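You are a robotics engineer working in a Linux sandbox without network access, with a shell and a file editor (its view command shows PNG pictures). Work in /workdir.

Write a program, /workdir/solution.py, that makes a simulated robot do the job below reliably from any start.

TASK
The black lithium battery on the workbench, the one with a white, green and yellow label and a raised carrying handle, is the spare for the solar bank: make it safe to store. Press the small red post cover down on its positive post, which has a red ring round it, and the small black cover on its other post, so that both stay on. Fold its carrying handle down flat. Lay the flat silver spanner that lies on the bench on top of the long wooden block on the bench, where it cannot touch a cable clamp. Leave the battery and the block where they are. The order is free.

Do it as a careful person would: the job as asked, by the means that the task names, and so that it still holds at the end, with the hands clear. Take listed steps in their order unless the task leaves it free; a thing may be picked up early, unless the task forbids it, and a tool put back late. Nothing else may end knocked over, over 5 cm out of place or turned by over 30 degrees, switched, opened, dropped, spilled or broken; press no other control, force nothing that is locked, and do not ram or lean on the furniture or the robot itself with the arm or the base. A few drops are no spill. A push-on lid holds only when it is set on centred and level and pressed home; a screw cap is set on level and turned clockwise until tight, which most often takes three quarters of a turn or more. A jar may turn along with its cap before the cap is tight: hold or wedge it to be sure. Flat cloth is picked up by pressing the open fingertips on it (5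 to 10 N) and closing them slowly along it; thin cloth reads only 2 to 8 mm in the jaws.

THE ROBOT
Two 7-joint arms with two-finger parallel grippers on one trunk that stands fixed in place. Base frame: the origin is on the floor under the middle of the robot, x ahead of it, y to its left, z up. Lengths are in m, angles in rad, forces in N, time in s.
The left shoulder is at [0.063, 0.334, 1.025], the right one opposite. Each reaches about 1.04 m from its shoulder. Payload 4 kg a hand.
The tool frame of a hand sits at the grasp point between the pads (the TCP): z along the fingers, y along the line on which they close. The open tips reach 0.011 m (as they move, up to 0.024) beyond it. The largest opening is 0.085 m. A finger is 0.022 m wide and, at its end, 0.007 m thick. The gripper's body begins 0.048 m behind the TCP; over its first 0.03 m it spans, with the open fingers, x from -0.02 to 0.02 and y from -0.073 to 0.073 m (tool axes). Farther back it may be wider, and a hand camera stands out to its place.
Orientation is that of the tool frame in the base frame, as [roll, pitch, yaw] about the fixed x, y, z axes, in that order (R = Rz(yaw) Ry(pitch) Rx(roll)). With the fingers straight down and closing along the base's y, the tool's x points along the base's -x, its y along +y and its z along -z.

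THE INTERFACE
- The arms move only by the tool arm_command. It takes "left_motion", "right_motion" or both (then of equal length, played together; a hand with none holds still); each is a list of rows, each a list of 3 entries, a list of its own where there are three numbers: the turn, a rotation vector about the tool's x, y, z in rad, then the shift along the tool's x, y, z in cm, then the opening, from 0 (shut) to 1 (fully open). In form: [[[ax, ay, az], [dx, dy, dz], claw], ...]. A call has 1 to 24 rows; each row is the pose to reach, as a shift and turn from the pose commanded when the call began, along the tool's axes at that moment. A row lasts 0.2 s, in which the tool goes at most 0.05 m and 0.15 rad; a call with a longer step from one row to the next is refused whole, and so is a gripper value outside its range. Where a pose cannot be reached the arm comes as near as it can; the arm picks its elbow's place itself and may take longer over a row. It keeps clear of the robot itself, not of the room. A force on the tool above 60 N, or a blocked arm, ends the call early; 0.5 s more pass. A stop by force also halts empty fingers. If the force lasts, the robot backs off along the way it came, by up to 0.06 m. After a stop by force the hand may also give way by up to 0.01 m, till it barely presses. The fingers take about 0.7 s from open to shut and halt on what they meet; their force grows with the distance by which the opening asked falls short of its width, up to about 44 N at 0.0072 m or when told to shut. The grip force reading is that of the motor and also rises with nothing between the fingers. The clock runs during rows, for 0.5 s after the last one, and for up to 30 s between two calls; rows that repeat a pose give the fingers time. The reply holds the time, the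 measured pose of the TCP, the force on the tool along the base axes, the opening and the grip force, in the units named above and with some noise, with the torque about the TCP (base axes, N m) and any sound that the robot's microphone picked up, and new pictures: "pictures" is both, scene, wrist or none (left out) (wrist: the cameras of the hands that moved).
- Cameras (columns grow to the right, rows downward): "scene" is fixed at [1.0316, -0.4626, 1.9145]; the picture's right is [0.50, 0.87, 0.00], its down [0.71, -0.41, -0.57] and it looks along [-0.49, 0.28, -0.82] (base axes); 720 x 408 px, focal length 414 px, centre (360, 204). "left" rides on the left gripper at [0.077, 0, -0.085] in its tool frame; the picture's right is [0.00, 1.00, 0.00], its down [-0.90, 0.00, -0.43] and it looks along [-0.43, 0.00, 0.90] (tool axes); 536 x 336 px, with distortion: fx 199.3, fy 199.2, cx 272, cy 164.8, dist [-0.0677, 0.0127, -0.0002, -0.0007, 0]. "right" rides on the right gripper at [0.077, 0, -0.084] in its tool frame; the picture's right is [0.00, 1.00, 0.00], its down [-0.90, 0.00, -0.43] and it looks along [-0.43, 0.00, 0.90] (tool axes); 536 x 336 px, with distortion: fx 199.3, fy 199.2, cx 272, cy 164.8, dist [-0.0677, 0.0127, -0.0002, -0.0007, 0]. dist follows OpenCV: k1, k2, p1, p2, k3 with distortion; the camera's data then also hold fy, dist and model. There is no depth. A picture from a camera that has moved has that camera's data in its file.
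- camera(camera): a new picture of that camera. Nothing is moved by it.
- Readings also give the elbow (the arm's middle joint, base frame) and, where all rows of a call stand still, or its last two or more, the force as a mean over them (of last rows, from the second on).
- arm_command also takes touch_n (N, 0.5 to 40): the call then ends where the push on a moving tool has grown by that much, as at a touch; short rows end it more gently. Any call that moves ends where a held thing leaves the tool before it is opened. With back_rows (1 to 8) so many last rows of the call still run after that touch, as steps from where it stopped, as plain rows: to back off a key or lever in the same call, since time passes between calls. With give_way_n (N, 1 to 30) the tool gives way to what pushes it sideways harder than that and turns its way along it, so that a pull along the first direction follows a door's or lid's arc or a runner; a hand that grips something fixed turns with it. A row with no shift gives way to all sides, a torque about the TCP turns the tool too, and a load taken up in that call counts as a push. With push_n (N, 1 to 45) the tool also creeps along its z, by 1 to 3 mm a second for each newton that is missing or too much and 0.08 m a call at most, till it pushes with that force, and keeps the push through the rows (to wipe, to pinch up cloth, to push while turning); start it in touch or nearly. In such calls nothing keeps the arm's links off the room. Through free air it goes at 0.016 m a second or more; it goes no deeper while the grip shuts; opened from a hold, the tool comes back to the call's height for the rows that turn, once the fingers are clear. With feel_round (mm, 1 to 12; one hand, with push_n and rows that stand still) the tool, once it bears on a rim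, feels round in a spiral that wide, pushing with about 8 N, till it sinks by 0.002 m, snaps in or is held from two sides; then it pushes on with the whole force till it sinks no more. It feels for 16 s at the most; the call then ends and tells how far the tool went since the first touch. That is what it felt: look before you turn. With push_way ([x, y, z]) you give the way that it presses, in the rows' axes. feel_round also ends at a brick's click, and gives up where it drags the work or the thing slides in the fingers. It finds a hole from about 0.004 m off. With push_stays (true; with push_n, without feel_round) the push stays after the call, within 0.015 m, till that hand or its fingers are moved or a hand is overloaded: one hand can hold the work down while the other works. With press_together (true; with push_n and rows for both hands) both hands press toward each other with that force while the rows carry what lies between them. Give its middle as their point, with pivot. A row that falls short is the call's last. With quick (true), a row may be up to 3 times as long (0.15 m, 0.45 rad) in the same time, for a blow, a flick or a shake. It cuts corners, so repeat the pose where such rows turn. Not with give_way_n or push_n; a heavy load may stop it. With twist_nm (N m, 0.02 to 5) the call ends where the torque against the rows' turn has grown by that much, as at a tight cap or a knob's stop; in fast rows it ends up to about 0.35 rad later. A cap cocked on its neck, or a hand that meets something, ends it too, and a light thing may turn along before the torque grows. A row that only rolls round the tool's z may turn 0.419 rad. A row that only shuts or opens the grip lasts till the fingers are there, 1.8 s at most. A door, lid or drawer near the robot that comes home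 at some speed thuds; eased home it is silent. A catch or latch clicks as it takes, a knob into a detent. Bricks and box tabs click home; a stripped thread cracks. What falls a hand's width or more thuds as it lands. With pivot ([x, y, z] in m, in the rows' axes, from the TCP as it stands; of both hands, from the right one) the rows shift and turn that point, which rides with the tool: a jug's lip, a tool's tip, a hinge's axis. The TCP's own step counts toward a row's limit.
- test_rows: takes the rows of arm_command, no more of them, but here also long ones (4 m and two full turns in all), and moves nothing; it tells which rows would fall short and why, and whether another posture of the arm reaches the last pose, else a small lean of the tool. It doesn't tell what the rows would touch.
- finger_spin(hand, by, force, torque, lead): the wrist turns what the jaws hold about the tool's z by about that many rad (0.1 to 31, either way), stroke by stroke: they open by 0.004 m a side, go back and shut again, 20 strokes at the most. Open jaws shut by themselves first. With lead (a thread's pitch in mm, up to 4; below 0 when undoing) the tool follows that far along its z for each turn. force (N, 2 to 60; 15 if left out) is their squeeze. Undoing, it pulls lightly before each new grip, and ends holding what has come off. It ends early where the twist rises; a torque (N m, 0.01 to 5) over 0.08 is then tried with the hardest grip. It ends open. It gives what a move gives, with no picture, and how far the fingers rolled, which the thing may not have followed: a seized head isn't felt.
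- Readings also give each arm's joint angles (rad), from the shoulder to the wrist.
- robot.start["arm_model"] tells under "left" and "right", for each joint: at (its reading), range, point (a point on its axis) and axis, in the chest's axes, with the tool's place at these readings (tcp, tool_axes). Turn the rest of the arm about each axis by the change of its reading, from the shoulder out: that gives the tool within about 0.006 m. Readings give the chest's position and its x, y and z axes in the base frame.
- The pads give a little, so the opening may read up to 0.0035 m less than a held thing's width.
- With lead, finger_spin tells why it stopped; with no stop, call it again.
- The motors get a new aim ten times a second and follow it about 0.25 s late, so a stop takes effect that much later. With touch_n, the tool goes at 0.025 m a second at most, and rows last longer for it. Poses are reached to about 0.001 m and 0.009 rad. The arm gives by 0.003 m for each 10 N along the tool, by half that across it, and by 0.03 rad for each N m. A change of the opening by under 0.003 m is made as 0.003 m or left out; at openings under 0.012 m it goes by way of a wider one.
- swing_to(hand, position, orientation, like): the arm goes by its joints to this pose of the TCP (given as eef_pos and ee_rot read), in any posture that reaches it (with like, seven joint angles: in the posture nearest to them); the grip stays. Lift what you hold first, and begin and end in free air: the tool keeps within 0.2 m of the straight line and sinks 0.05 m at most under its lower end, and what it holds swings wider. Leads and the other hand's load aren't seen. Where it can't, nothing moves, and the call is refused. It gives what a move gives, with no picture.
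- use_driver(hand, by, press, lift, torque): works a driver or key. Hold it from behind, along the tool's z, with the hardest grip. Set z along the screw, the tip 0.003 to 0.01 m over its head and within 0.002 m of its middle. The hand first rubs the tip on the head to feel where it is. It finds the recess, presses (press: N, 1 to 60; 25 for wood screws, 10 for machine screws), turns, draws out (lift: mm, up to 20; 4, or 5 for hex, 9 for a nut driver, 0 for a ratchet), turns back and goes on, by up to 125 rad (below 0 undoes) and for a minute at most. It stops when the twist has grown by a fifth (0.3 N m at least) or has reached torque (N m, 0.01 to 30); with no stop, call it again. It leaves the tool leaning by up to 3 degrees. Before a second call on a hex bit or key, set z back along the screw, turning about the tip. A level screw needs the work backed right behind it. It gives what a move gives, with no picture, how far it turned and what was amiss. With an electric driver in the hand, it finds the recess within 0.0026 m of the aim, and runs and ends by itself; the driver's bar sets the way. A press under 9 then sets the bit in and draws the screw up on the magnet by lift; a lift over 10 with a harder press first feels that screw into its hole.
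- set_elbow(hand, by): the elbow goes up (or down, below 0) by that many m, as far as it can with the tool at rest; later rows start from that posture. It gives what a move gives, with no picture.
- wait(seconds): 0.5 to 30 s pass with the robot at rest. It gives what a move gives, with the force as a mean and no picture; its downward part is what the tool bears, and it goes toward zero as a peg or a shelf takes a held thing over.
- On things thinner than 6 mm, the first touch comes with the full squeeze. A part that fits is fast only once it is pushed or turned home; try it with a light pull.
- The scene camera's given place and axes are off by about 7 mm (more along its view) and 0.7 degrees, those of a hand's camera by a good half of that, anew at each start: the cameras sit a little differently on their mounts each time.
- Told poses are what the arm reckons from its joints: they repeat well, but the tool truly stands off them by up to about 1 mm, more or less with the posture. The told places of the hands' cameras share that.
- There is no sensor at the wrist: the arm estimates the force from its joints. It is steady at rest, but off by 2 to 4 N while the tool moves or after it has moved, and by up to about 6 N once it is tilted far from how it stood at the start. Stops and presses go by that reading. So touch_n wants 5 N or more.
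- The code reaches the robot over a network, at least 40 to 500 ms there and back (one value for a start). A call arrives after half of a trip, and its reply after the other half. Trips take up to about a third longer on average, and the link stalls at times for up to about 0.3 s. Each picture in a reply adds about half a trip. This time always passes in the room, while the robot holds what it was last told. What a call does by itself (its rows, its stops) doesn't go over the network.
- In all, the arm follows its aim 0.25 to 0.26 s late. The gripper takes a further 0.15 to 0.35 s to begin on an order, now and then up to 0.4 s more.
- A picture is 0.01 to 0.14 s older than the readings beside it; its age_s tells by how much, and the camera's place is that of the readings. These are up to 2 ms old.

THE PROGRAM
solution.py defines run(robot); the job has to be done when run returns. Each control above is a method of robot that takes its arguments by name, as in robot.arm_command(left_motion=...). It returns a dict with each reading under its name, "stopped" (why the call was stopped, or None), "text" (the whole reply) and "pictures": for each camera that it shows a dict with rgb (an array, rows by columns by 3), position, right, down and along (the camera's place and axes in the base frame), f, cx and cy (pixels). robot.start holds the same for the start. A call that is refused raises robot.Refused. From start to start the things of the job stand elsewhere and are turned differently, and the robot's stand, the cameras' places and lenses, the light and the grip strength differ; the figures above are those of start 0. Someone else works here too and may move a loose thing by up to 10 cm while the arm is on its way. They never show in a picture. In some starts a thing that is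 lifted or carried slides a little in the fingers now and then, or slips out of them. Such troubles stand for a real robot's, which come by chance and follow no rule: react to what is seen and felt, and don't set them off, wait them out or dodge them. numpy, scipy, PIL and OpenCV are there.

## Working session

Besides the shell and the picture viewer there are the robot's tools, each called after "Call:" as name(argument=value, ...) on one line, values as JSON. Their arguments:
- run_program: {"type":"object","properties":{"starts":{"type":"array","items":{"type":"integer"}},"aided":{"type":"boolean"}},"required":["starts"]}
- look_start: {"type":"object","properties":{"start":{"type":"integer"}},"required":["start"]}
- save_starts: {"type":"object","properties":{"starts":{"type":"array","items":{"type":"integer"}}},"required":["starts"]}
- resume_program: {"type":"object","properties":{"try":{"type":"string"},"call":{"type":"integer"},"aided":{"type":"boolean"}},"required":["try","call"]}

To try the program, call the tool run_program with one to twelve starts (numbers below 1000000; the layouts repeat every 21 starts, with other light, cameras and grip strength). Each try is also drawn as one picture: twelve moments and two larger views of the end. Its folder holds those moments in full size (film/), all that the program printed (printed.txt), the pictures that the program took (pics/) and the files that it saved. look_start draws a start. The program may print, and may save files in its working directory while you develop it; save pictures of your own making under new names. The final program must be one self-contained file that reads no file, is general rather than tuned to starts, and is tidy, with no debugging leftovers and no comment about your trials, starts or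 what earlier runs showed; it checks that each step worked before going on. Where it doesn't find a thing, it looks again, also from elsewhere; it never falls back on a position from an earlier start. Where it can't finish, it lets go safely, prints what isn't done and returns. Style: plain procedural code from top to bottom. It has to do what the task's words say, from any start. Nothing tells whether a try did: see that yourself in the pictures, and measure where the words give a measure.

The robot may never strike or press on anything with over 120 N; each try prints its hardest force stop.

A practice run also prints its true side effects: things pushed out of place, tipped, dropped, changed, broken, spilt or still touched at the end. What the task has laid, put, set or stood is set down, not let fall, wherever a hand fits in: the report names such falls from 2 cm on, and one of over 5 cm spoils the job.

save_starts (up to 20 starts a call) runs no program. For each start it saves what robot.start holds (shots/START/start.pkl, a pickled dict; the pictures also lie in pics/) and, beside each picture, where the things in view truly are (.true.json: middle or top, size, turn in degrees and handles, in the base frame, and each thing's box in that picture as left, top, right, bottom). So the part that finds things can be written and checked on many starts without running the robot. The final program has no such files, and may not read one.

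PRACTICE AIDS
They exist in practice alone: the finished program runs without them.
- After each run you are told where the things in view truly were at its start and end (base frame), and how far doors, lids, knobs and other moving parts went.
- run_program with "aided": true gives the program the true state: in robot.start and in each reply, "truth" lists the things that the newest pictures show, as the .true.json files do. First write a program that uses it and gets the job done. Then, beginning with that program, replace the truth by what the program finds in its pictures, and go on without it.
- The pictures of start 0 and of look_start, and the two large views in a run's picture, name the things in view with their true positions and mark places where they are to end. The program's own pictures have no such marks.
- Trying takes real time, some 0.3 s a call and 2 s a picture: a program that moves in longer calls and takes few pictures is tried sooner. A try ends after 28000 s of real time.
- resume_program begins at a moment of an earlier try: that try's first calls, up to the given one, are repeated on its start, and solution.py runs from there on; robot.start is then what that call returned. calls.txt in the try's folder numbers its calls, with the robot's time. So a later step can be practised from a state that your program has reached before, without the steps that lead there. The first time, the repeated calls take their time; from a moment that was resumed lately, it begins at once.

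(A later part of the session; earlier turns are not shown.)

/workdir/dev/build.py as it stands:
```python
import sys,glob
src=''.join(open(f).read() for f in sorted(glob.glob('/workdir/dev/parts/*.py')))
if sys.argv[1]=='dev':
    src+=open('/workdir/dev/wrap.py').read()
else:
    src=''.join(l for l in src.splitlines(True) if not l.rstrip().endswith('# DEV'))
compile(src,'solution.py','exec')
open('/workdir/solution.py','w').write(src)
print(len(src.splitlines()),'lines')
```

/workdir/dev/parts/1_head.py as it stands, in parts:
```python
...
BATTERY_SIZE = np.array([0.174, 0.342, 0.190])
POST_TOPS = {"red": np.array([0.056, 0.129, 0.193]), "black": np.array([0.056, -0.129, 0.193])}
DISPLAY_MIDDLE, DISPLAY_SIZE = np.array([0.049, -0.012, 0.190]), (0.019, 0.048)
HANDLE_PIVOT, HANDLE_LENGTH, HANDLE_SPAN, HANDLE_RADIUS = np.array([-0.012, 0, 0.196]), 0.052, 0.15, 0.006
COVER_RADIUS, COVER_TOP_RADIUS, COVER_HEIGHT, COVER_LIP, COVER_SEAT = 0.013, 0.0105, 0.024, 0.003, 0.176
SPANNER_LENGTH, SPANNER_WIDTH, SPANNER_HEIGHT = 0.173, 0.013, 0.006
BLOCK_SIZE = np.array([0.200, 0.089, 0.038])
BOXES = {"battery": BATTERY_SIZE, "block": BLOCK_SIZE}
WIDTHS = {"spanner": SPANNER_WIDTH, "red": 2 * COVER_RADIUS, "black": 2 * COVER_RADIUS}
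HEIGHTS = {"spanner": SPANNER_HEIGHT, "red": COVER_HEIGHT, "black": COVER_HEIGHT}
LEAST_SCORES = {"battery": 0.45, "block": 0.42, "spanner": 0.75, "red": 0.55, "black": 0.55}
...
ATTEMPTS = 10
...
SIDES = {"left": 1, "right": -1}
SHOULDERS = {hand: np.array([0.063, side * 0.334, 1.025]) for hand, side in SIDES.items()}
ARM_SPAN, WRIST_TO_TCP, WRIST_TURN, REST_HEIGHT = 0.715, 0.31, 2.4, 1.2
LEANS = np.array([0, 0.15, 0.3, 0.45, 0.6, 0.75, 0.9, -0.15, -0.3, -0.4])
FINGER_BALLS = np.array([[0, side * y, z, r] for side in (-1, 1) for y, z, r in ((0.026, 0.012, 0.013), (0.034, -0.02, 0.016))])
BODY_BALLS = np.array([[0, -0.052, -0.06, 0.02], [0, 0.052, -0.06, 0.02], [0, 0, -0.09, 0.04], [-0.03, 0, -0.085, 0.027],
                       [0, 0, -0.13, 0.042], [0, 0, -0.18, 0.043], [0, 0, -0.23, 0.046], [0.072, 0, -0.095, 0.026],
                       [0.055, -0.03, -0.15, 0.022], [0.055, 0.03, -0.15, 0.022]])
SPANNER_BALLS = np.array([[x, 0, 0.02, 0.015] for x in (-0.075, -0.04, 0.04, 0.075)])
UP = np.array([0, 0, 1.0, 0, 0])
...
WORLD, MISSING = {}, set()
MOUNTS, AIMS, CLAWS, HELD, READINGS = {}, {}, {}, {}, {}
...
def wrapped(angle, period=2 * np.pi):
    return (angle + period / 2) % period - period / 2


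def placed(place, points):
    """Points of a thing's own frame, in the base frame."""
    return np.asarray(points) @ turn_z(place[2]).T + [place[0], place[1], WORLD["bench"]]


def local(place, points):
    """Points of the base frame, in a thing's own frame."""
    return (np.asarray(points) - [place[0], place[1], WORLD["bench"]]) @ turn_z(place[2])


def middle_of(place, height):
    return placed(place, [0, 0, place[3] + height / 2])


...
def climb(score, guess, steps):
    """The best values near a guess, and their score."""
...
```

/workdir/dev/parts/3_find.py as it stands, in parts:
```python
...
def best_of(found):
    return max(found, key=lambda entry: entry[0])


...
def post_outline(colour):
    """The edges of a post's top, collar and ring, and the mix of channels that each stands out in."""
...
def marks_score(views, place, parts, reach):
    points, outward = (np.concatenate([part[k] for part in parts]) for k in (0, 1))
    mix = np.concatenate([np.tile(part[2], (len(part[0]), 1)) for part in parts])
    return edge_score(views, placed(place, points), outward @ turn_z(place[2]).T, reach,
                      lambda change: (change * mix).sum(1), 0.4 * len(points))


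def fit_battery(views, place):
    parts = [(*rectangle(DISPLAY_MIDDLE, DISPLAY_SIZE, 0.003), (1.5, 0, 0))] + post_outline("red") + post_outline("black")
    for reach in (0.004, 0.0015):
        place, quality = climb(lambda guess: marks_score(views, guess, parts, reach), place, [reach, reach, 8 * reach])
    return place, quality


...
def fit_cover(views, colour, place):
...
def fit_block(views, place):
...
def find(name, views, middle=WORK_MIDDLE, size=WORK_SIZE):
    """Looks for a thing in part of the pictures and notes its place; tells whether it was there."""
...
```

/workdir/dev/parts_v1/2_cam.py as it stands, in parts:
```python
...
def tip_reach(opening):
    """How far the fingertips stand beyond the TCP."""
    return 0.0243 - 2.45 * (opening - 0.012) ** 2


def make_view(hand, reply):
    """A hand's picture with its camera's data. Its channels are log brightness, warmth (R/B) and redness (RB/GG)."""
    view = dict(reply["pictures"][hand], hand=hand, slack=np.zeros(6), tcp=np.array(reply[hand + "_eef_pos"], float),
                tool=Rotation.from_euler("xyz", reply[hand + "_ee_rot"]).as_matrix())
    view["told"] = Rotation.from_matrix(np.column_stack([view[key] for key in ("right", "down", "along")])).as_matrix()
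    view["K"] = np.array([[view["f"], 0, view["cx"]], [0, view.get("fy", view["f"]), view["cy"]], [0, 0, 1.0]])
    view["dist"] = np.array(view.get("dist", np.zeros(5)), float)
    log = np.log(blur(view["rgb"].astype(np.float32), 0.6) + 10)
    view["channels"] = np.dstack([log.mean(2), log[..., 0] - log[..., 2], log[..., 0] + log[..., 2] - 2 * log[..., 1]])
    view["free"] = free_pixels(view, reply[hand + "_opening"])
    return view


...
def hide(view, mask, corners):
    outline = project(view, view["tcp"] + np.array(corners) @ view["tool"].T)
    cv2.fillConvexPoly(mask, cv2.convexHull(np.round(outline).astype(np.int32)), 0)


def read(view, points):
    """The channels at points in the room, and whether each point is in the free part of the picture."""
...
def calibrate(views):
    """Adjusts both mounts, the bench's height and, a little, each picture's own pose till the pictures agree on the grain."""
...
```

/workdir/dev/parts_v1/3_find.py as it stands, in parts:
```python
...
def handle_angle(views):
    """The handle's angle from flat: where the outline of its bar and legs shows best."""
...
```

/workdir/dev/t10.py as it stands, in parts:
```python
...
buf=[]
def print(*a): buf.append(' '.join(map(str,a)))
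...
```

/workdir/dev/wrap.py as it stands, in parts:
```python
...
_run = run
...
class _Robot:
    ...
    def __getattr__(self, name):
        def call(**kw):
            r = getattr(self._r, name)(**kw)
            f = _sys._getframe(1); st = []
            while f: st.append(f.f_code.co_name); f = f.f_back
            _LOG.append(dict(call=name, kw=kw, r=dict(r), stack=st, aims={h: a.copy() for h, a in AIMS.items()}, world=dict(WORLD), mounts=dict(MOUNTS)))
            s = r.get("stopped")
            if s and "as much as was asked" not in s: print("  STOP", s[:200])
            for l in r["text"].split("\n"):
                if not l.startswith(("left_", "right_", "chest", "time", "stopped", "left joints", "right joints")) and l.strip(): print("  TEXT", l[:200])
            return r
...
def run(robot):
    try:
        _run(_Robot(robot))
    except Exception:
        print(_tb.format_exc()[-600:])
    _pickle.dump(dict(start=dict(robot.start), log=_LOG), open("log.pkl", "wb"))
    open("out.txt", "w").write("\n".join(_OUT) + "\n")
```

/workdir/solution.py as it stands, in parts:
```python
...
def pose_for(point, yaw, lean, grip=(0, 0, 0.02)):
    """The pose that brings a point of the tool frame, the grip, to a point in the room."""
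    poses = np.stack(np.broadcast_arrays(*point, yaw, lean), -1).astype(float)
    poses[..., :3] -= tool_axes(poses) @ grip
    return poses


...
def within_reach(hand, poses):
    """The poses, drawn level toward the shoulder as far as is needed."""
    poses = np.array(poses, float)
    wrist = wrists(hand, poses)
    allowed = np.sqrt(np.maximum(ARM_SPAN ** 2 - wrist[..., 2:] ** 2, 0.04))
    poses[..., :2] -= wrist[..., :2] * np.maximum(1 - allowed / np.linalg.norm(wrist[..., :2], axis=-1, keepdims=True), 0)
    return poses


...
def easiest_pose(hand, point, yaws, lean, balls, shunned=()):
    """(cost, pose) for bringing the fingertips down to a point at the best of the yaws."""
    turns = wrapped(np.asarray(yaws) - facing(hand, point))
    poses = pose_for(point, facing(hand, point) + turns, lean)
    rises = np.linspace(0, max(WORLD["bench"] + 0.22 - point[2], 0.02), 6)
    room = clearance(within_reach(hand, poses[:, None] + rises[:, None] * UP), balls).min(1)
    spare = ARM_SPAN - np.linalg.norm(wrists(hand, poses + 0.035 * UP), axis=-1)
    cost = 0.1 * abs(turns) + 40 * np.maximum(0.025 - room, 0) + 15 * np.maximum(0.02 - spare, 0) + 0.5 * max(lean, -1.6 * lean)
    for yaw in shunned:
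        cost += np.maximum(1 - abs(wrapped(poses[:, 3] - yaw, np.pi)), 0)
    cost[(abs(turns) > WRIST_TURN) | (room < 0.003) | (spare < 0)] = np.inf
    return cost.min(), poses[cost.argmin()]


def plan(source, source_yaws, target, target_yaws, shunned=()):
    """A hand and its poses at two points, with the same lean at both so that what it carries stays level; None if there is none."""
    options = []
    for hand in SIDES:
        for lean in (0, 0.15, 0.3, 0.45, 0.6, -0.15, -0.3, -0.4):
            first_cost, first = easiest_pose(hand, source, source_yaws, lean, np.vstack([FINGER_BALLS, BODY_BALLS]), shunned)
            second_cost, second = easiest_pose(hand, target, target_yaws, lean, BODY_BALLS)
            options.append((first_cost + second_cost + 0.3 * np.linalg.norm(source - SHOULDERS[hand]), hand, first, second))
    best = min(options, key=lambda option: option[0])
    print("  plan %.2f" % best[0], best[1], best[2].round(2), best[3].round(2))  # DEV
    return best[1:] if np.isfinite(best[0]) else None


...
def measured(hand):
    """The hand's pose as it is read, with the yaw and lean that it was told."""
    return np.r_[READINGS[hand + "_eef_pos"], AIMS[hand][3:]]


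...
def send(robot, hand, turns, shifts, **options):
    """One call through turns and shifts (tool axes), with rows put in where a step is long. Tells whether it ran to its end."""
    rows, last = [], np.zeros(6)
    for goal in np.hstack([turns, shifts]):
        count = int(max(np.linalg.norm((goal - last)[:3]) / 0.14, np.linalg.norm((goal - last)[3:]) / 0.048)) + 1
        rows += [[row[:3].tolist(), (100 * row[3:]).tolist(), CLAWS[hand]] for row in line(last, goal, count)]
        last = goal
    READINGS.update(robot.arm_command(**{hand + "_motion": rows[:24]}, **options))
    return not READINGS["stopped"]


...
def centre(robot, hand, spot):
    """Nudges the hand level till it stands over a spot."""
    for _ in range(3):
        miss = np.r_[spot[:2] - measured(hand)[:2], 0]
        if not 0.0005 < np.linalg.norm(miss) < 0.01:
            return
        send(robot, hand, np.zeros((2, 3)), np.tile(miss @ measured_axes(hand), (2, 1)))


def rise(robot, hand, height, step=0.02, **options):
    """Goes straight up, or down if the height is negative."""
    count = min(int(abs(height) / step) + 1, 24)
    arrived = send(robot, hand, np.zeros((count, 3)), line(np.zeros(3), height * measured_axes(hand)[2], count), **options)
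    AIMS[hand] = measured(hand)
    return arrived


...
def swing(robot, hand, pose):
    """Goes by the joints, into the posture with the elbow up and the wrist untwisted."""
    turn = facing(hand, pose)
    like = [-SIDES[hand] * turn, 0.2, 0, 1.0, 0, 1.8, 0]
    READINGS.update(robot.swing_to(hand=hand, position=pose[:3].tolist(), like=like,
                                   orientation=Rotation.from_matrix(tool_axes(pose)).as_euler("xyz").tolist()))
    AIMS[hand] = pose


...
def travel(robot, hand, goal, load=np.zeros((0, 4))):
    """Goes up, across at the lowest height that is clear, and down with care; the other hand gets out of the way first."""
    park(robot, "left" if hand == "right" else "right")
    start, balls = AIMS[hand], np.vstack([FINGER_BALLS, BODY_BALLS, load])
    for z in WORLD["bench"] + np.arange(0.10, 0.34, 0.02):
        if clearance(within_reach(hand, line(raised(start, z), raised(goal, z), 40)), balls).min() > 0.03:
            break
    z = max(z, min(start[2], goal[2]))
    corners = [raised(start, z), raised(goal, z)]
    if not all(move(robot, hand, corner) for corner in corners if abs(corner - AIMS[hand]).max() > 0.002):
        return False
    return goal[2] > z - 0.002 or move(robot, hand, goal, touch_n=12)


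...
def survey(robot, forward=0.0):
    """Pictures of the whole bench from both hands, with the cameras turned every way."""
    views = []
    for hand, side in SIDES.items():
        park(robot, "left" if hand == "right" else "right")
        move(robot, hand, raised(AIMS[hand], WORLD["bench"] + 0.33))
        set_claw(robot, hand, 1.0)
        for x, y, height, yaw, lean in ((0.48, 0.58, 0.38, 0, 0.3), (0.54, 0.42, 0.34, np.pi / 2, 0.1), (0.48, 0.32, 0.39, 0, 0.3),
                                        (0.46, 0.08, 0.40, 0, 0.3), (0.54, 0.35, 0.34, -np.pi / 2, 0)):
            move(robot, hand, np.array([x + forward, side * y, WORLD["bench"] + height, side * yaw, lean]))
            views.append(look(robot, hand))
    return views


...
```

```bash
cd /workdir/dev; cat > parts/4_move.py <<'E'
# ---------------------------------------------------------------- reach and room

def tool_axes(poses):
    poses = np.asarray(poses)
    turns = Rotation.from_euler("yz", (poses[..., [4, 3]] * [-1, 1]).reshape(-1, 2)).as_matrix()
    return (turns * [1, -1, -1]).reshape(poses.shape[:-1] + (3, 3))


def pose_for(point, yaw, lean, grip=(0, 0, 0.02)):
    """The pose that brings a point of the tool frame, the grip, to a point in the room."""
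    poses = np.stack(np.broadcast_arrays(*np.transpose(point), yaw, lean), -1).astype(float)
    poses[..., :3] -= tool_axes(poses) @ grip
    return poses


def facing(hand, point):
    return np.arctan2(point[1] - SHOULDERS[hand][1], point[0] - SHOULDERS[hand][0])


def wrists(hand, poses):
    return poses[..., :3] - WRIST_TO_TCP * tool_axes(poses)[..., 2] - SHOULDERS[hand]


def within_reach(hand, poses):
    """The poses, drawn level toward the shoulder as far as is needed."""
    poses = np.array(poses, float)
    wrist = wrists(hand, poses)
    allowed = np.sqrt(np.maximum(ARM_SPAN ** 2 - wrist[..., 2:] ** 2, 0.04))
    poses[..., :2] -= wrist[..., :2] * np.maximum(1 - allowed / np.linalg.norm(wrist[..., :2], axis=-1, keepdims=True), 0)
    return poses


def clearance(poses, balls):
    """The least gap between the balls and the battery, its handle or the block, at each pose."""
    middles = poses[..., None, :3] + balls[:, :3] @ np.swapaxes(tool_axes(poses), -1, -2)
    boxes = [(WORLD[name], size) for name, size in BOXES.items() if name in WORLD]
    if WORLD["handle up"]:
        boxes.append((WORLD["battery"], np.array([0.07, HANDLE_SPAN + 0.02, HANDLE_PIVOT[2] + HANDLE_LENGTH + HANDLE_RADIUS])))
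    gaps = [np.linalg.norm(np.maximum(abs(local(place, middles) - [0, 0, size[2] / 2]) - size / 2, 0), axis=-1) for place, size in boxes]
    return (np.min(gaps, 0) - balls[:, 3]).min(-1)


def easiest_pose(hand, point, yaws, lean, tips, shunned=()):
    """(cost, pose) for bringing the fingertips down to a point at the best of the yaws."""
    turns = wrapped(np.asarray(yaws) - facing(hand, point))
    poses = pose_for(point, facing(hand, point) + turns, lean)
    rises = np.linspace(0, max(WORLD["bench"] + 0.22 - point[2], 0.02), 6)
    way_down = within_reach(hand, poses[:, None] + rises[:, None] * UP)
    room = clearance(way_down, BODY_BALLS).min(1)
    spare = ARM_SPAN - np.linalg.norm(wrists(hand, poses + 0.035 * UP), axis=-1)
    cost = 0.1 * abs(turns) + 40 * np.maximum(0.025 - room, 0) + 15 * np.maximum(0.02 - spare, 0) + 0.5 * max(lean, -1.6 * lean)
    if tips:
        cost += 40 * np.maximum(0.025 - clearance(way_down + 0.03 * UP * (point[2] > WORLD["bench"] + 0.03), FINGER_BALLS).min(1), 0)
    for yaw in shunned:
        cost += np.maximum(1 - abs(wrapped(poses[:, 3] - yaw, np.pi)), 0)
    cost[(abs(turns) > WRIST_TURN) | (room < 0.003) | (spare < 0)] = np.inf
    return cost.min(), poses[cost.argmin()]


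def plan(source, ways, target, target_yaws, shunned=()):
    """A hand and its poses at two points, or None. Each way has the yaws that will do at the source
    and the angle by which what is carried is to be tilted."""
    options = [(-np.inf, None)]
    for hand in SIDES:
        for yaws, tilt in ways:
            for lean in LEANS[(LEANS + tilt >= LEANS.min()) & (LEANS + tilt <= LEANS.max())]:
                first_cost, first = easiest_pose(hand, source, yaws, lean, True, shunned)
                second_cost, second = easiest_pose(hand, target, target_yaws, lean + tilt, False)
                options.append((-first_cost - second_cost - 0.3 * np.linalg.norm(source - SHOULDERS[hand]), (hand, first, second)))
    print("  plan %.2f" % best_of(options)[0], best_of(options)[1] and [np.round(x, 2) if k else x for k, x in enumerate(best_of(options)[1])])  # DEV
    return best_of(options)[1]


# ---------------------------------------------------------------- moving

def measured(hand):
    """The hand's pose as it is read, with the yaw and lean that it was told."""
    return np.r_[READINGS[hand + "_eef_pos"], AIMS[hand][3:]]


def measured_axes(hand):
    return Rotation.from_euler("xyz", READINGS[hand + "_ee_rot"]).as_matrix()


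def lowest_tip(hand):
    lean = AIMS[hand][4]
    return measured(hand)[2] - tip_reach(READINGS[hand + "_opening"]) * np.cos(lean) - 0.011 * abs(np.sin(lean))


def holds(hand, name):
    return abs(READINGS[hand + "_opening"] - WIDTHS[name]) < 0.005


def send(robot, hand, turns, shifts, **options):
    """One call through turns and shifts (tool axes), with rows put in where a step is long. Tells whether it ran to its end."""
    rows, last = [], np.zeros(6)
    for goal in np.hstack([turns, shifts]):
        count = int(max(np.linalg.norm((goal - last)[:3]) / 0.14, np.linalg.norm((goal - last)[3:]) / 0.048)) + 1
        rows += [[row[:3].tolist(), (100 * row[3:]).tolist(), CLAWS[hand]] for row in line(last, goal, count)]
        last = goal
    READINGS.update(robot.arm_command(**{hand + "_motion": rows[:24]}, **options))
    if hand in HELD:
        WORLD[HELD[hand]][:2] = measured(hand)[:2]
        if not holds(hand, HELD[hand]):
            del HELD[hand]
    return not READINGS["stopped"]


def stay(robot, hand, count, **options):
    return send(robot, hand, np.zeros((count, 3)), np.zeros((count, 3)), **options)


def line(start, goal, count):
    return np.linspace(start, goal, count + 1)[1:]


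def follow(robot, hand, path, **options):
    """Goes through a row of poses. Tells whether it got to the last without being stopped."""
    for poses in np.array_split(within_reach(hand, path), (len(path) + 19) // 20):
        axes = measured_axes(hand)
        turns = Rotation.from_matrix(axes.T @ tool_axes(poses)).as_rotvec()
        if not send(robot, hand, turns, (poses[:, :3] - measured(hand)[:3]) @ axes, **options):
            nearest = np.linalg.norm(tool_axes(poses) - measured_axes(hand), axis=(1, 2)).argmin()
            AIMS[hand] = np.r_[measured(hand)[:3], poses[nearest, 3:]]
            return False
        AIMS[hand] = poses[-1]
    return True


def move(robot, hand, goal, step=0.035, **options):
    start = measured(hand)
    count = int(max(np.linalg.norm(goal[:3] - start[:3]) / step, np.linalg.norm(goal[3:] - start[3:]) / 0.1)) + 1
    return follow(robot, hand, line(start, goal, count), **options)


def centre(robot, hand, spot):
    """Nudges the hand level till it stands over a spot."""
    for _ in range(3):
        miss = np.r_[spot[:2] - measured(hand)[:2], 0]
        if not 0.0005 < np.linalg.norm(miss) < 0.01:
            return
        send(robot, hand, np.zeros((2, 3)), np.tile(miss @ measured_axes(hand), (2, 1)))


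def rise(robot, hand, height, step=0.02, **options):
    """Goes straight up, or down if the height is negative."""
    count = min(int(abs(height) / step) + 1, 24)
    arrived = send(robot, hand, np.zeros((count, 3)), line(np.zeros(3), height * measured_axes(hand)[2], count), **options)
    AIMS[hand] = measured(hand)
    return arrived


def set_claw(robot, hand, claw):
    if CLAWS[hand] != claw:
        CLAWS[hand] = claw
        stay(robot, hand, 5)


def resting_pose(hand):
    return np.array([0.42, SIDES[hand] * 0.56, REST_HEIGHT, 0, 0.2])


def swing_to_rest(robot, hand):
    """Goes by the joints, into the posture with the elbow up and the wrist untwisted."""
    pose = resting_pose(hand)
    try:
        READINGS.update(robot.swing_to(hand=hand, position=pose[:3].tolist(),
                                       orientation=Rotation.from_matrix(tool_axes(pose)).as_euler("xyz").tolist(),
                                       like=[-SIDES[hand] * facing(hand, pose), 0.2, 0, 1.0, 0, 1.8, 0]))
    except robot.Refused:
        move(robot, hand, pose)
    AIMS[hand] = pose


def raised(pose, z):
    return pose + max(z - pose[2], 0) * UP


def park(robot, hand):
    if not np.array_equal(AIMS[hand], resting_pose(hand)):
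        move(robot, hand, raised(AIMS[hand], REST_HEIGHT - 0.05))
        move(robot, hand, resting_pose(hand))
        swing_to_rest(robot, hand)


def travel(robot, hand, goal):
    """Goes up, across at the lowest height that is clear, and down with care; the other hand gets out of the way first."""
    park(robot, "left" if hand == "right" else "right")
    start = AIMS[hand]
    balls = np.vstack([FINGER_BALLS, BODY_BALLS] + [SPANNER_BALLS] * (HELD.get(hand) == "spanner"))
    for z in WORLD["bench"] + np.arange(0.10, 0.34, 0.02):
        if clearance(within_reach(hand, line(raised(start, z), raised(goal, z), 40)), balls).min() > 0.025:
            break
    z = max(z, min(start[2], goal[2]))
    corners = [raised(start, z), raised(goal, z)]
    if not all(move(robot, hand, corner) for corner in corners if abs(corner - AIMS[hand]).max() > 0.002):
        return False
    return goal[2] > z - 0.002 or move(robot, hand, goal, touch_n=12)


def look(robot, hand):
    stay(robot, hand, 1, pictures="wrist")
    view = make_view(hand, READINGS)
    if HELD.get(hand) == "spanner":
        hide(view, view["free"], [(x, y, z) for x in (-0.1, 0.1) for y in (-0.017, 0.017) for z in (0.015, 0.027)])
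    return view


# ---------------------------------------------------------------- looking round

def survey(robot, forward=0.0):
    """Pictures of the whole bench from both hands, with the cameras turned every way."""
    views = []
    for hand, side in SIDES.items():
        park(robot, "left" if hand == "right" else "right")
        move(robot, hand, raised(AIMS[hand], REST_HEIGHT - 0.05))
        set_claw(robot, hand, 1.0)
        for x, y, z, yaw, lean in ((0.48, 0.58, 0, 0, 0.3), (0.54, 0.42, -0.04, np.pi / 2, 0.1), (0.48, 0.32, 0.01, 0, 0.3),
                                   (0.46, 0.08, 0.02, 0, 0.3), (0.54, 0.35, -0.04, -np.pi / 2, 0)):
            move(robot, hand, np.array([x + forward, side * y, REST_HEIGHT + z, side * yaw, lean]))
            views.append(look(robot, hand))
    return views


def look_round(robot, spot):
    """Four pictures from round about a spot, taken by the nearer hand from as low as is safe."""
    hand = "left" if spot[1] > 0 else "right"
    views = []
    for ahead, aside in ((-0.09, -0.07), (0.03, -0.07), (0.03, 0.07), (-0.09, 0.07)):
        pose = np.array([max(spot[0] + ahead, 0.33), spot[1] + aside, WORLD["bench"] + 0.2, 0, 0.4])
        if clearance(pose, np.vstack([FINGER_BALLS, BODY_BALLS])) < 0.06:
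            pose += 0.11 * UP
        travel(robot, hand, within_reach(hand, pose))
        set_claw(robot, hand, 1.0)
        views.append(look(robot, hand))
    return views


def locate(robot, name):
    """Looks for a thing if it is missing: round where it was last, then over the whole bench from two rows of places."""
    if name not in MISSING or name in WORLD and find(name, look_round(robot, WORLD[name]), WORLD[name], (0.5, 0.6)):
        return True
    return any(find(name, survey(robot, forward)) for forward in (0.07, -0.07))


E
cat > parts/5_job.py <<'E'
# ---------------------------------------------------------------- picking up and setting down

def seen_closely(name, views):
    """Fits a loose thing to close pictures; tells whether it lies where and how it was known to."""
    known = WORLD[name]
    MISSING.add(name)
    if name == "spanner":
        find(name, views, known, (0.3, 0.3))
    else:
        quality, place = fit_cover(views[-1:], name, known)
        print("  close", place.round(4), "%.2f" % quality)  # DEV
        if quality > 0.7:
            WORLD[name] = place
            MISSING.discard(name)
    change = WORLD[name] - known
    return name not in MISSING and np.linalg.norm(change[:2]) < 0.012 and abs(wrapped(change[2], np.pi)) < 0.2 and not change[3:].any()


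def pick_up(robot, name, hand, pose):
    """Comes down over a thing, looking on the way, feels for the bench and shuts on it.
    Returns the thing's middle in the tool frame, or None if the hand is still empty."""
    gap, claw = (0.0005, 0.42) if name == "spanner" else (0.004, 0.6)
    yaw, lean = pose[3:]
    if not travel(robot, hand, within_reach(hand, pose + 0.12 * UP)):
        return None
    set_claw(robot, hand, claw)
    views = []
    for above in (0.12, 0.035):
        if not move(robot, hand, pose + above * UP, touch_n=10):
            return None
        views.append(look(robot, hand))
        if not seen_closely(name, views):
            return None
        if name == "spanner" or WORLD[name][4] == np.pi / 2:
            yaw += wrapped(WORLD[name][2] - yaw, np.pi)
        pose = pose_for(middle_of(WORLD[name], HEIGHTS[name]), yaw, lean)
    move(robot, hand, pose + 0.035 * UP)
    centre(robot, hand, pose)
    if WORLD[name][3] == 0:
        touched = not rise(robot, hand, WORLD["bench"] - 0.008 - lowest_tip(hand), step=0.004, touch_n=6)
        print("  touch", touched, "%.4f" % lowest_tip(hand), (measured(hand) - pose).round(4))  # DEV
        if not touched or abs(lowest_tip(hand) - WORLD["bench"]) > 0.007:
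            return None
        WORLD["felt bench"] = lowest_tip(hand)
    floor = WORLD["felt bench"] + WORLD[name][3]
    growth = tip_reach(WIDTHS[name]) - tip_reach(READINGS[hand + "_opening"])
    rise(robot, hand, floor + gap + growth - lowest_tip(hand), step=0.004, touch_n=8)
    set_claw(robot, hand, 0.0)
    MISSING.add(name)
    if not holds(hand, name):
        set_claw(robot, hand, claw)
        return None
    grip = (np.r_[WORLD[name][:2], floor + HEIGHTS[name] / 2] - measured(hand)[:3]) @ tool_axes(AIMS[hand]) * [1, 0, 1]
    HELD[hand] = name
    print("  grip", grip.round(4))  # DEV
    look(robot, hand)  # DEV
    return grip


def let_go(robot, hand, height):
    set_claw(robot, hand, min(READINGS[hand + "_opening"] / 0.085 + 0.17, 1.0))
    move(robot, hand, AIMS[hand] + height * UP, step=0.015)


def set_down(robot, hand, pose):
    """Lowers what the hand holds till it touches, and lets go. Tells whether it was held till then."""
    if not travel(robot, hand, pose + 0.04 * UP):
        return False
    touched = not move(robot, hand, pose - 0.02 * UP, step=0.004, touch_n=6)
    print("  set down", touched, hand in HELD, (measured(hand) - pose).round(4))  # DEV
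    if not touched or hand not in HELD:
        return False
    rise(robot, hand, 0.0005)
    let_go(robot, hand, 0.08)
    return True


def put_back(robot):
    """Sets whatever the hands still hold down where it first lay."""
    for hand, name in list(HELD.items()):
        first, (yaw, lean) = WORLD[name + " at first"], AIMS[hand][3:]
        yaw += wrapped(first[2] - yaw, np.pi) * (name == "spanner")
        if not set_down(robot, hand, within_reach(hand, pose_for(middle_of(first, HEIGHTS[name]), yaw, lean))):
            rise(robot, hand, WORLD["bench"] - 0.01 - lowest_tip(hand), touch_n=6)
            let_go(robot, hand, 0.08)


# ---------------------------------------------------------------- the spanner

def spanner_on_block():
    place = WORLD["spanner"]
    ends = local(WORLD["block"], placed(place, [[side * (SPANNER_LENGTH / 2 - 0.006), 0, 0] for side in (-1, 1)]))
    print("  ends", place[3], ends[:, :2].round(3).tolist())  # DEV
    return place[3] == BLOCK_SIZE[2] and (abs(ends[:, :2]) < BLOCK_SIZE[:2] / 2 - [0, 0.01]).all()


def lay_on_block(robot, hand, pose, grip):
    """Carries the spanner over the block, makes sure of the block's place and lays the spanner along it."""
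    yaw, lean = pose[3:]
    if not travel(robot, hand, within_reach(hand, pose_for(placed(WORLD["block"], [0, 0, 0.08]), yaw, lean, grip))):
        return False
    place, quality = fit_block([look(robot, hand)], WORLD["block"])
    print("  block close", ((place - WORLD["block"]) * 1000).round(1), "%.2f" % quality)  # DEV
    if quality < 0.3:
        MISSING.add("block")
        return False
    top = WORLD["felt bench"] + BLOCK_SIZE[2] + SPANNER_HEIGHT / 2
    return set_down(robot, hand, pose_for(np.r_[WORLD["block"][:2], top], yaw, lean, grip))


def move_spanner(robot):
    laid = False
    for _ in range(ATTEMPTS):
        if not locate(robot, "block") or not locate(robot, "spanner"):
            return False
        if laid and spanner_on_block():
            return True
        either_way = np.array([0, np.pi])
        chosen = plan(middle_of(WORLD["spanner"], SPANNER_HEIGHT), [(WORLD["spanner"][2] + either_way, 0)],
                      placed(WORLD["block"], [0, 0, BLOCK_SIZE[2] + SPANNER_HEIGHT / 2]), WORLD["block"][2] + either_way)
        if chosen is None:
            return False
        hand, source, target = chosen
        grip = pick_up(robot, "spanner", hand, source)
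        laid = grip is not None and lay_on_block(robot, hand, target, grip)
        put_back(robot)
    return False


# ---------------------------------------------------------------- the handle

def battery_still_there(view):
    """Fits the battery to a close picture; tells whether it stands where it was known to."""
    place, quality = fit_battery([view], WORLD["battery"])
    print("  battery close", ((place - WORLD["battery"]) * 1000).round(1), "%.2f" % quality)  # DEV
    if quality < 0.2 or np.linalg.norm(place[:2] - WORLD["battery"][:2]) > 0.008:
        MISSING.add("battery")
        return False
    WORLD["battery"] = place
    return True


def handle_bar(angle):
    """The middle of the handle's bar, at angles from flat."""
    arm = HANDLE_LENGTH * np.stack([-np.cos(angle), 0 * angle, np.sin(angle)], -1)
    return placed(WORLD["battery"], HANDLE_PIVOT + arm) + [0, 0, WORLD["felt bench"] - WORLD["bench"]]


def fold_handle(robot):
    """Leads the bar over with the side of the shut fingers, away from the display and its button,
    and presses it down with their tips. The height at which they stop tells whether it lies flat."""
    WORLD["handle up"] = False
    for _ in range(ATTEMPTS // 2):
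        if not locate(robot, "battery"):
            break
        yaws = WORLD["battery"][2] + np.array([0, np.pi])
        chosen = plan(handle_bar(2.0), [(yaws, 0)], handle_bar(0.3), yaws)
        if chosen is None:
            break
        hand, (yaw, lean) = chosen[0], chosen[1][3:]
        beside = (-(0.011 + HANDLE_RADIUS) * np.cos(yaw - yaws[0]), 0, tip_reach(0) - 0.008)
        beneath = (0, 0, tip_reach(0) + HANDLE_RADIUS)
        travel(robot, hand, pose_for(handle_bar(2.0), yaw, lean, beside) + 0.06 * UP)
        set_claw(robot, hand, 0.0)
        if not battery_still_there(look(robot, hand)):
            continue
        pushing = pose_for(handle_bar(np.linspace(2.0, 0.55, 16)), yaw, lean, beside)
        pressing = pose_for(handle_bar(np.linspace(0.9, -0.2, 18)), yaw, lean, beneath)
        if move(robot, hand, pushing[0], touch_n=10):
            follow(robot, hand, pushing[1:], touch_n=12)
            move(robot, hand, raised(AIMS[hand], pressing[0, 2]), step=0.01)
            move(robot, hand, pressing[0], step=0.01)
            follow(robot, hand, pressing[1:], touch_n=12)
        excess = measured(hand)[2] - pose_for(handle_bar(0.0), yaw, lean, beneath)[2]
        print("  handle excess %.4f" % excess, READINGS[hand + "_ft_force"])  # DEV
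        move(robot, hand, raised(AIMS[hand], WORLD["bench"] + 0.31))
        if abs(excess) < 0.004:
            return True
    WORLD["handle up"] = "battery" in WORLD
    return False


# ---------------------------------------------------------------- the covers

def press_home(robot, hand, post):
    """Presses on top of a cover with the shut fingers; tells whether they stop at the height of a seated one."""
    yaw, lean = AIMS[hand][3:]
    top = np.r_[post[:2], WORLD["felt bench"] + COVER_SEAT + COVER_HEIGHT]
    pose = pose_for(top, yaw, lean, (-0.011 * np.sign(lean), 0, tip_reach(0)))
    set_claw(robot, hand, 0.0)
    move(robot, hand, pose + 0.022 * UP, step=0.01)
    for force in (20, 32):
        move(robot, hand, pose - 0.015 * UP, step=0.003, touch_n=force)
        excess = measured(hand)[2] - pose[2]
        print("  top %.4f" % excess, READINGS[hand + "_ft_force"])  # DEV
        move(robot, hand, pose + 0.022 * UP, step=0.01)
        if excess < 0.003:
            break
    return abs(excess) < 0.003


def fit_on_post(robot, colour, hand, pose, grip):
    """Carries a cover over its post, looks for the post's exact place, feels the cover onto it and presses it on."""
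    yaw, lean = pose[3:]
    post = placed(WORLD["battery"], POST_TOPS[colour])
    if not travel(robot, hand, within_reach(hand, pose_for(post, yaw, lean, grip + [0, 0, 0.057]))):
        return False
    view = look(robot, hand)
    if not battery_still_there(view) or hand not in HELD:
        return False
    spot, quality = climb(lambda guess: marks_score([view], np.r_[guess, WORLD["battery"][2]], post_outline(colour), 0.001),
                          WORLD["battery"][:2], [0.001, 0.001])
    print("  post", ((spot - WORLD["battery"][:2]) * 1000).round(1), "%.2f" % quality)  # DEV
    post = placed(np.r_[spot, WORLD["battery"][2]], POST_TOPS[colour])
    seated = pose_for(np.r_[post[:2], WORLD["felt bench"] + COVER_SEAT + COVER_HEIGHT / 2], yaw, lean, grip)
    if not move(robot, hand, seated + 0.025 * UP, step=0.01):
        return False
    centre(robot, hand, seated)
    look(robot, hand)  # DEV
    if hand not in HELD:
        return False
    rise(robot, hand, seated[2] - 0.002 - measured(hand)[2], step=0.002, touch_n=5)
    print("  first touch", (measured(hand) - seated).round(4), READINGS[hand + "_ft_force"])  # DEV
    if hand in HELD and measured(hand)[2] - seated[2] > 0.008:
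        stay(robot, hand, 4, push_n=12, feel_round=4, push_way=(-measured_axes(hand)[2]).tolist())
        print("  felt", (measured(hand) - seated).round(4), READINGS[hand + "_ft_force"])  # DEV
    if hand in HELD and "snap" not in READINGS["text"]:
        rise(robot, hand, seated[2] - 0.008 - measured(hand)[2], step=0.002, touch_n=24)
    miss = measured(hand) - seated
    print("  pressed", miss.round(4), READINGS[hand + "_ft_force"])  # DEV
    if hand in HELD and "snap" not in READINGS["text"] and (abs(miss[2]) > 0.004 or np.linalg.norm(miss[:2]) > 0.006):
        return False
    rise(robot, hand, 0.002)
    let_go(robot, hand, 0.04)
    look(robot, hand)  # DEV
    return press_home(robot, hand, post)


def cover_post(robot, colour):
    """Puts a cover on its post; one that has fallen over is first turned and set down on the bench."""
    any_way, shunned = np.radians(np.arange(0, 360, 10)), []
    for _ in range(ATTEMPTS):
        if not locate(robot, "battery") or not locate(robot, colour):
            return False
        yaw, tilt = WORLD[colour][[2, 4]]
        if tilt == 0:
            ways, goal = [(any_way, 0)], placed(WORLD["battery"], POST_TOPS[colour])
        else:
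            ways = [(any_way if tilt == np.pi else [yaw + turn], angle) for turn, angle in ((0, 1.15), (np.pi, -1.15))]
            goal = middle_of(WORLD[colour + " at first"], COVER_HEIGHT)
        chosen = plan(middle_of(WORLD[colour], COVER_HEIGHT), ways, goal, any_way, shunned)
        if chosen is None:
            return False
        hand, source, target = chosen
        grip = pick_up(robot, colour, hand, source)
        if grip is None:
            shunned = shunned[-1:] + [source[3]]
        elif tilt != 0:
            set_down(robot, hand, pose_for(goal, *target[3:], grip))
        elif fit_on_post(robot, colour, hand, target, grip):
            return True
        put_back(robot)
    return False


# ---------------------------------------------------------------- the job

def get_bearings(robot):
    """Looks over the bench, sets the cameras right and finds what it can. Tells whether the battery was found."""
    for record in (WORLD, HELD):
        record.clear()
    MISSING.update(LEAST_SCORES)
    READINGS.update(robot.start)
    for hand in SIDES:
        MOUNTS[hand], CLAWS[hand], AIMS[hand] = np.zeros(6), 1.0, np.r_[READINGS[hand + "_eef_pos"], 0, 0]
    views = [make_view(hand, robot.start) for hand in SIDES]
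    for hand in SIDES:
        swing_to_rest(robot, hand)
    views += survey(robot)
    calibrate(views)
    print("  bench %.4f" % WORLD["bench"])  # DEV
    WORLD.update({"felt bench": WORLD["bench"], "handle up": True})
    if not find("battery", views) and not locate(robot, "battery"):
        return False
    for name in ("block", "spanner", "black", "red"):
        find(name, views)
    return True


def run(robot):
    steps = {"the spanner is not on the block": (move_spanner,), "the handle is not flat": (fold_handle,),
             "the black cover is not on its post": (cover_post, "black"), "the red cover is not on its post": (cover_post, "red")}
    if not get_bearings(robot):
        print("Not done: the battery was not found, so nothing was touched.")
        return
    undone = []
    for shortfall, (step, *details) in steps.items():
        if not step(robot, *details):
            undone.append(shortfall)
    for hand in SIDES:
        park(robot, hand)
    print("Not done: " + "; ".join(undone) + "." if undone else "Done.")
E
cd /workdir; python3 dev/build.py dev; cat dev/t10.py
```

```text
1170 lines
import sys,glob,pickle,time,numpy as np
src=''.join(open('/workdir/dev/parts/'+f).read() for f in ('1_head.py','2_cam.py','3_find.py'))
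exec(src)
SURV=sorted(glob.glob('/workdir/runs/006_*')+glob.glob('/workdir/runs/007_*'))
np.set_printoptions(precision=3,suppress=True,linewidth=200)
P=print
buf=[]
def print(*a): buf.append(' '.join(map(str,a)))
for d in SURV[int(sys.argv[1])::2]:
    WORLD.clear(); MOUNTS.update(left=np.zeros(6),right=np.zeros(6))
    V=[];T={}
    for e in pickle.load(open(d+'/log.pkl','rb')):
        r=e['r']
        for t in r.get('truth') or []: T.setdefault(t['name'],t)
        for h in (('left','right') if e['tag']=='start' else (e['hand'],)):
            if h in ('left','right') and 'pictures' in r: V.append(make_view(h,r))
    t=time.time(); calibrate(V); s='%s z %.4f'%(d[-2:],WORLD['bench'])
    for n,tn in (('battery','lithium battery'),('block','long wood block'),('spanner','spanner'),('red','red post cover'),('black','black post cover')):
        ok=find(n,V)
        s+=' | %s %s %s'%(n[:3],np.round((WORLD[n][:2]-T[tn]['centre'][:2])*1000) if ok else None, buf[-1].split(']',1)[1][:32])
    s+=' h %.0f '%np.degrees(handle_angle(V))+str(T['handle of battery zero four two one']['now'])
    P(s,'%.0fs'%(time.time()-t))
```

```bash
cd /workdir/dev; python3 - <<'E'
p='parts/4_move.py'; s=open(p).read()
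s=s.replace("clearance(way_down + 0.03 * UP * (point[2] > WORLD[\"bench\"] + 0.03), FINGER_BALLS)","clearance(way_down, FINGER_BALLS)")
open(p,'w').write(s)
p='parts/5_job.py'; s=open(p).read()
s=s.replace('''    gap, claw = (0.0005, 0.42) if name == "spanner" else (0.004, 0.6)
''','''    gap, claw = (0.0005, 0.42) if name == "spanner" else (0.004, 0.6)
    if WORLD[name][3] == BATTERY_SIZE[2]:
        gap = BUTTON_CLEARANCE
''')
open(p,'w').write(s)
p='parts/1_head.py'; s=open(p).read()
s=s.replace('''DISPLAY_MIDDLE, DISPLAY_SIZE = np.array([0.049, -0.012, 0.190]), (0.019, 0.048)''','''DISPLAY_MIDDLE, DISPLAY_SIZE, BUTTON_CLEARANCE = np.array([0.049, -0.012, 0.190]), (0.019, 0.048), 0.007''')
open(p,'w').write(s)
p='wrap.py'; s=open(p).read()
s=s.replace("world=dict(WORLD)","world={k: (v.copy() if hasattr(v, 'copy') else v) for k, v in WORLD.items()}, held=dict(HELD)")
s=s.replace("_run(_Robot(robot))\n","_run(_Robot(robot))\n        _b.print('calls', len(_LOG), 'slips', sum('left the tool' in l for l in _OUT))\n")
open(p,'w').write(s)
p='t10.py'; s=open(p).read()
s=s.replace("    s+=' h %.0f '%np.degrees(handle_angle(V))+str(T['handle of battery zero four two one']['now'])\n","")
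s=s.replace("buf[-1].split(']',1)[1][:32])","'/'.join(b.split(']',1)[1].strip()[:11] for b in buf))").replace("        ok=find(n,V)","        buf.clear(); ok=find(n,V)")
open(p,'w').write(s)
E
cd /workdir; python3 dev/build.py dev; (python3 dev/t10.py 0 > /tmp/a0 & python3 dev/t10.py 1 > /tmp/a1; wait); cat /tmp/a0 /tmp/a1 | sed 's/  */ /g; s/\.\]/]/g; s/0\.\([0-9]\)/.\1/g' | cut -c1-260
```

```text
1173 lines
21 z .8226 | bat [1. 1] .75 .47 | blo [-1. 2] .60 .79 / | spa [1. 0] [.9 .85 /[.62 .62 /[.8 .77 | red [-0. 1] [.82 .34 /[.34 .18 /[.18 .05 | bla [-0. 1] [.8 .19 /[.35 .07 /[.22 .03 14s
23 z .8219 | bat [-0. 0] .80 .42 | blo [-1. 1] .66 .76 / | spa [0. 0] [.81 .87 /[.69 .71 /[.78 .82 | red [0. 0] [.81 .33 /[.17 .15 /[.12 .19 | bla [1. 1] [.73 .37 /[.22 .01 /[.18 .28 15s
25 z .8214 | bat [-1. -1] .75 .50 | blo [-2. 0] .67 .84 / | spa [-1. -1] [.81 .88 /[.69 .7 /[.78 .83 | red [-1. -1] [.81 .37 /[.18 .14 /[.12 .13 | bla [ 0. -1] [.79 .35 /[ .09 .1/[.3 .14 16s
27 z .8224 | bat [-1. -0] .65 .43 | blo [-0. 0] .64 .69 / | spa [ 2. -1] [.82 .89 /[.69 .67 /[.71 .76 | red [ 1. -1] [.81 .34 /[.31 .35 /[.16 .05 | bla [1. 1] [ .76 .3/[.25 .11 /[.37 .13 14s
29 z .8214 | bat [-2. -0] .82 .40 | blo [-2. 1] .71 .75 / | spa [-2. 0] [.88 .82 /[.78 .75 /[.86 .82 | red [-2. -0] [.81 .36 /[ .15 .1/[.14 .14 | bla [-1. 0] [.71 .27 /[.19 .26 /[ .17 -.2 15s
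31 z .8230 | bat [-2. 1] .83 .45 | blo [-2. 1] .59 .69 / | spa [-1. -1] [.82 .89 /[.58 .58 /[.74 .79 | red [-1. -0] [.81 .36 /[-.07 .1/[.12 .16 | bla [-1. 1] [.66 .3 /[.27 .44 /[ .38 -.0 16s
33 z .8213 | bat [-2. -0] .77 .49 | blo [12. 9] .60 .51 / | spa [-2. -1] [.82 .89 /[.75 .78 /[.79 .85 | red [-2. -0] [.77 .28 /[ .16 .0/[-.1 -.0 | bla [-1. -0] [.67 .31 /[ .19 -.0/[ .08 -.1 16s
35 z .8210 | bat [-0. 1] .91 .43 | blo [0. 3] .65 .78 / | spa [1. 1] [.88 .81 /[.58 .59 /[.75 .7 | red [0. 1] [.8 .39 /[.2 .07 /[.05 .1 | bla [1. 1] [.76 .36 /[.2 .32 /[.02 .22 17s
37 z .8210 | bat [-0. 0] .81 .47 | blo [-2. 2] .66 .80 / | spa [-0. 1] [.82 .87 /[.69 .68 /[.66 .68 | red [-0. 0] [.82 .33 /[.17 .14 /[.13 .14 | bla [1. 0] [.74 .36 /[.1 .18 /[-.02 .4 16s
39 z .8204 | bat [-0. -0] .77 .50 | blo [-1. -1] .66 .74 / | spa [ 0. -1] [.81 .88 /[.71 .72 /[.72 .73 | red [ 0. -1] [.81 .32 /[.49 .18 /[ .09 -.1 | bla [1. 0] [.79 .37 /[ .56 .2/[.16 .58 13s
41 z .8240 | bat [-1. -1] .81 .46 | blo [-1. -1] .76 .75 / | spa [ 1. -1] [.88 .82 /[.62 .62 /[.75 .7 | red [-0. -1] [.82 .34 /[.15 .12 /[.11 .14 | bla [ 0. -1] [.77 .39 /[ .24 .1/[ .08 -.0 14s
22 z .8185 | bat [-1. 0] .86 .50 | blo [-1. 1] .73 .78 / | spa [1. 0] [.89 .82 /[.71 .71 /[.74 .68 | red [-1. -0] [.81 .34 /[.51 .12 /[.19 .23 | bla [-0. 0] [ .79 .3/[ .3 .5/[.28 .54 13s
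24 z .8240 | bat [-2. 1] .86 .45 | blo [-2. 1] .53 .77 / | spa [-2. 1] [.88 .82 /[.71 .68 /[.82 .78 | red [-1. 0] [.81 .37 /[.17 .2 /[.12 .15 | bla [0. 1] [.74 .33 /[ .17 -.0/[-.04 .0 14s
26 z .8202 | bat [-1. 1] .83 .48 | blo [-0. 2] .76 .81 / | spa [2. 1] [.85 .84 /[.69 .7 /[.74 .74 | red [-0. 1] [.81 .33 /[.52 .17 /[ .19 .1 | bla [-1. 2] [.8 .38 /[ .58 .2/[-.2 .1 15s
28 z .8207 | bat [-1. -0] .91 .49 | blo [-2. 1] .70 .74 / | spa [-1. 0] [.9 .83 /[.79 .76 /[.85 .8 | red [-1. -0] [.82 .4 /[ .19 -.0/[.11 .03 | bla [-0. -0] [.67 .37 /[.2 .27 /[.31 .63 16s
30 z .8213 | bat [ 0. -1] .77 .47 | blo [-1. 0] .66 .78 / | spa [ 1. -1] [.8 .79 /[.67 .68 /[.67 .69 | red [ 0. -1] [.79 .4 /[.1 .12 /[.26 .1 | bla [ 1. -1] [.69 .37 /[.43 .11 /[ .19 .4 16s
32 z .8197 | bat [-1. 0] .80 .43 | blo [-1. 1] .63 .68 / | spa [-0. 0] [.83 .89 /[.8 .83 /[.83 .87 | red [0. 1] [.81 .31 /[.34 .19 /[.13 .06 | bla [0. 0] [.8 .39 /[.22 .14 /[.22 .04 15s
34 z .8216 | bat [-1. -2] .84 .46 | blo [10. -1] .65 .51 / | spa [-1. -0] [.82 .89 /[.7 .73 /[.76 .82 | red [-1. -1] [.82 .36 /[ .21 -.1/[.08 .14 | bla [-0. -2] [.76 .23 /[ .24 .0/[ .17 -.0 16s
36 z .8235 | bat [-1. -1] .79 .48 | blo [-1. 2] .65 .67 / | spa [-0. -0] [.82 .89 /[.77 .8 /[.8 .85 | red [ 0. -0] [.82 .34 /[.15 .17 /[.12 .15 | bla [ 1. -1] [.78 .13 /[ .22 -.0/[.3 .27 15s
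38 z .8241 | bat [-0. -1] .82 .48 | blo [-3. 1] .61 .74 / | spa [-2. -0] [.79 .86 /[.66 .72 /[.72 .76 | red [-1. -0] [.78 .38 /[.13 .38 /[.35 .06 | bla [-0. -2] [.72 .4 /[ .27 -.0/[ .09 -.5 14s
40 z .8186 | bat [ 0. -0] .87 .50 | blo [1. 0] .72 .75 / | spa [ 1. -0] [.9 .84 /[.6 .64 /[.79 .75 | red [ 1. -0] [.8 .4 /[.13 .05 /[.13 .07 | bla [ 1. -1] [.68 .38 /[.09 .16 /[.15 .56 14s
```

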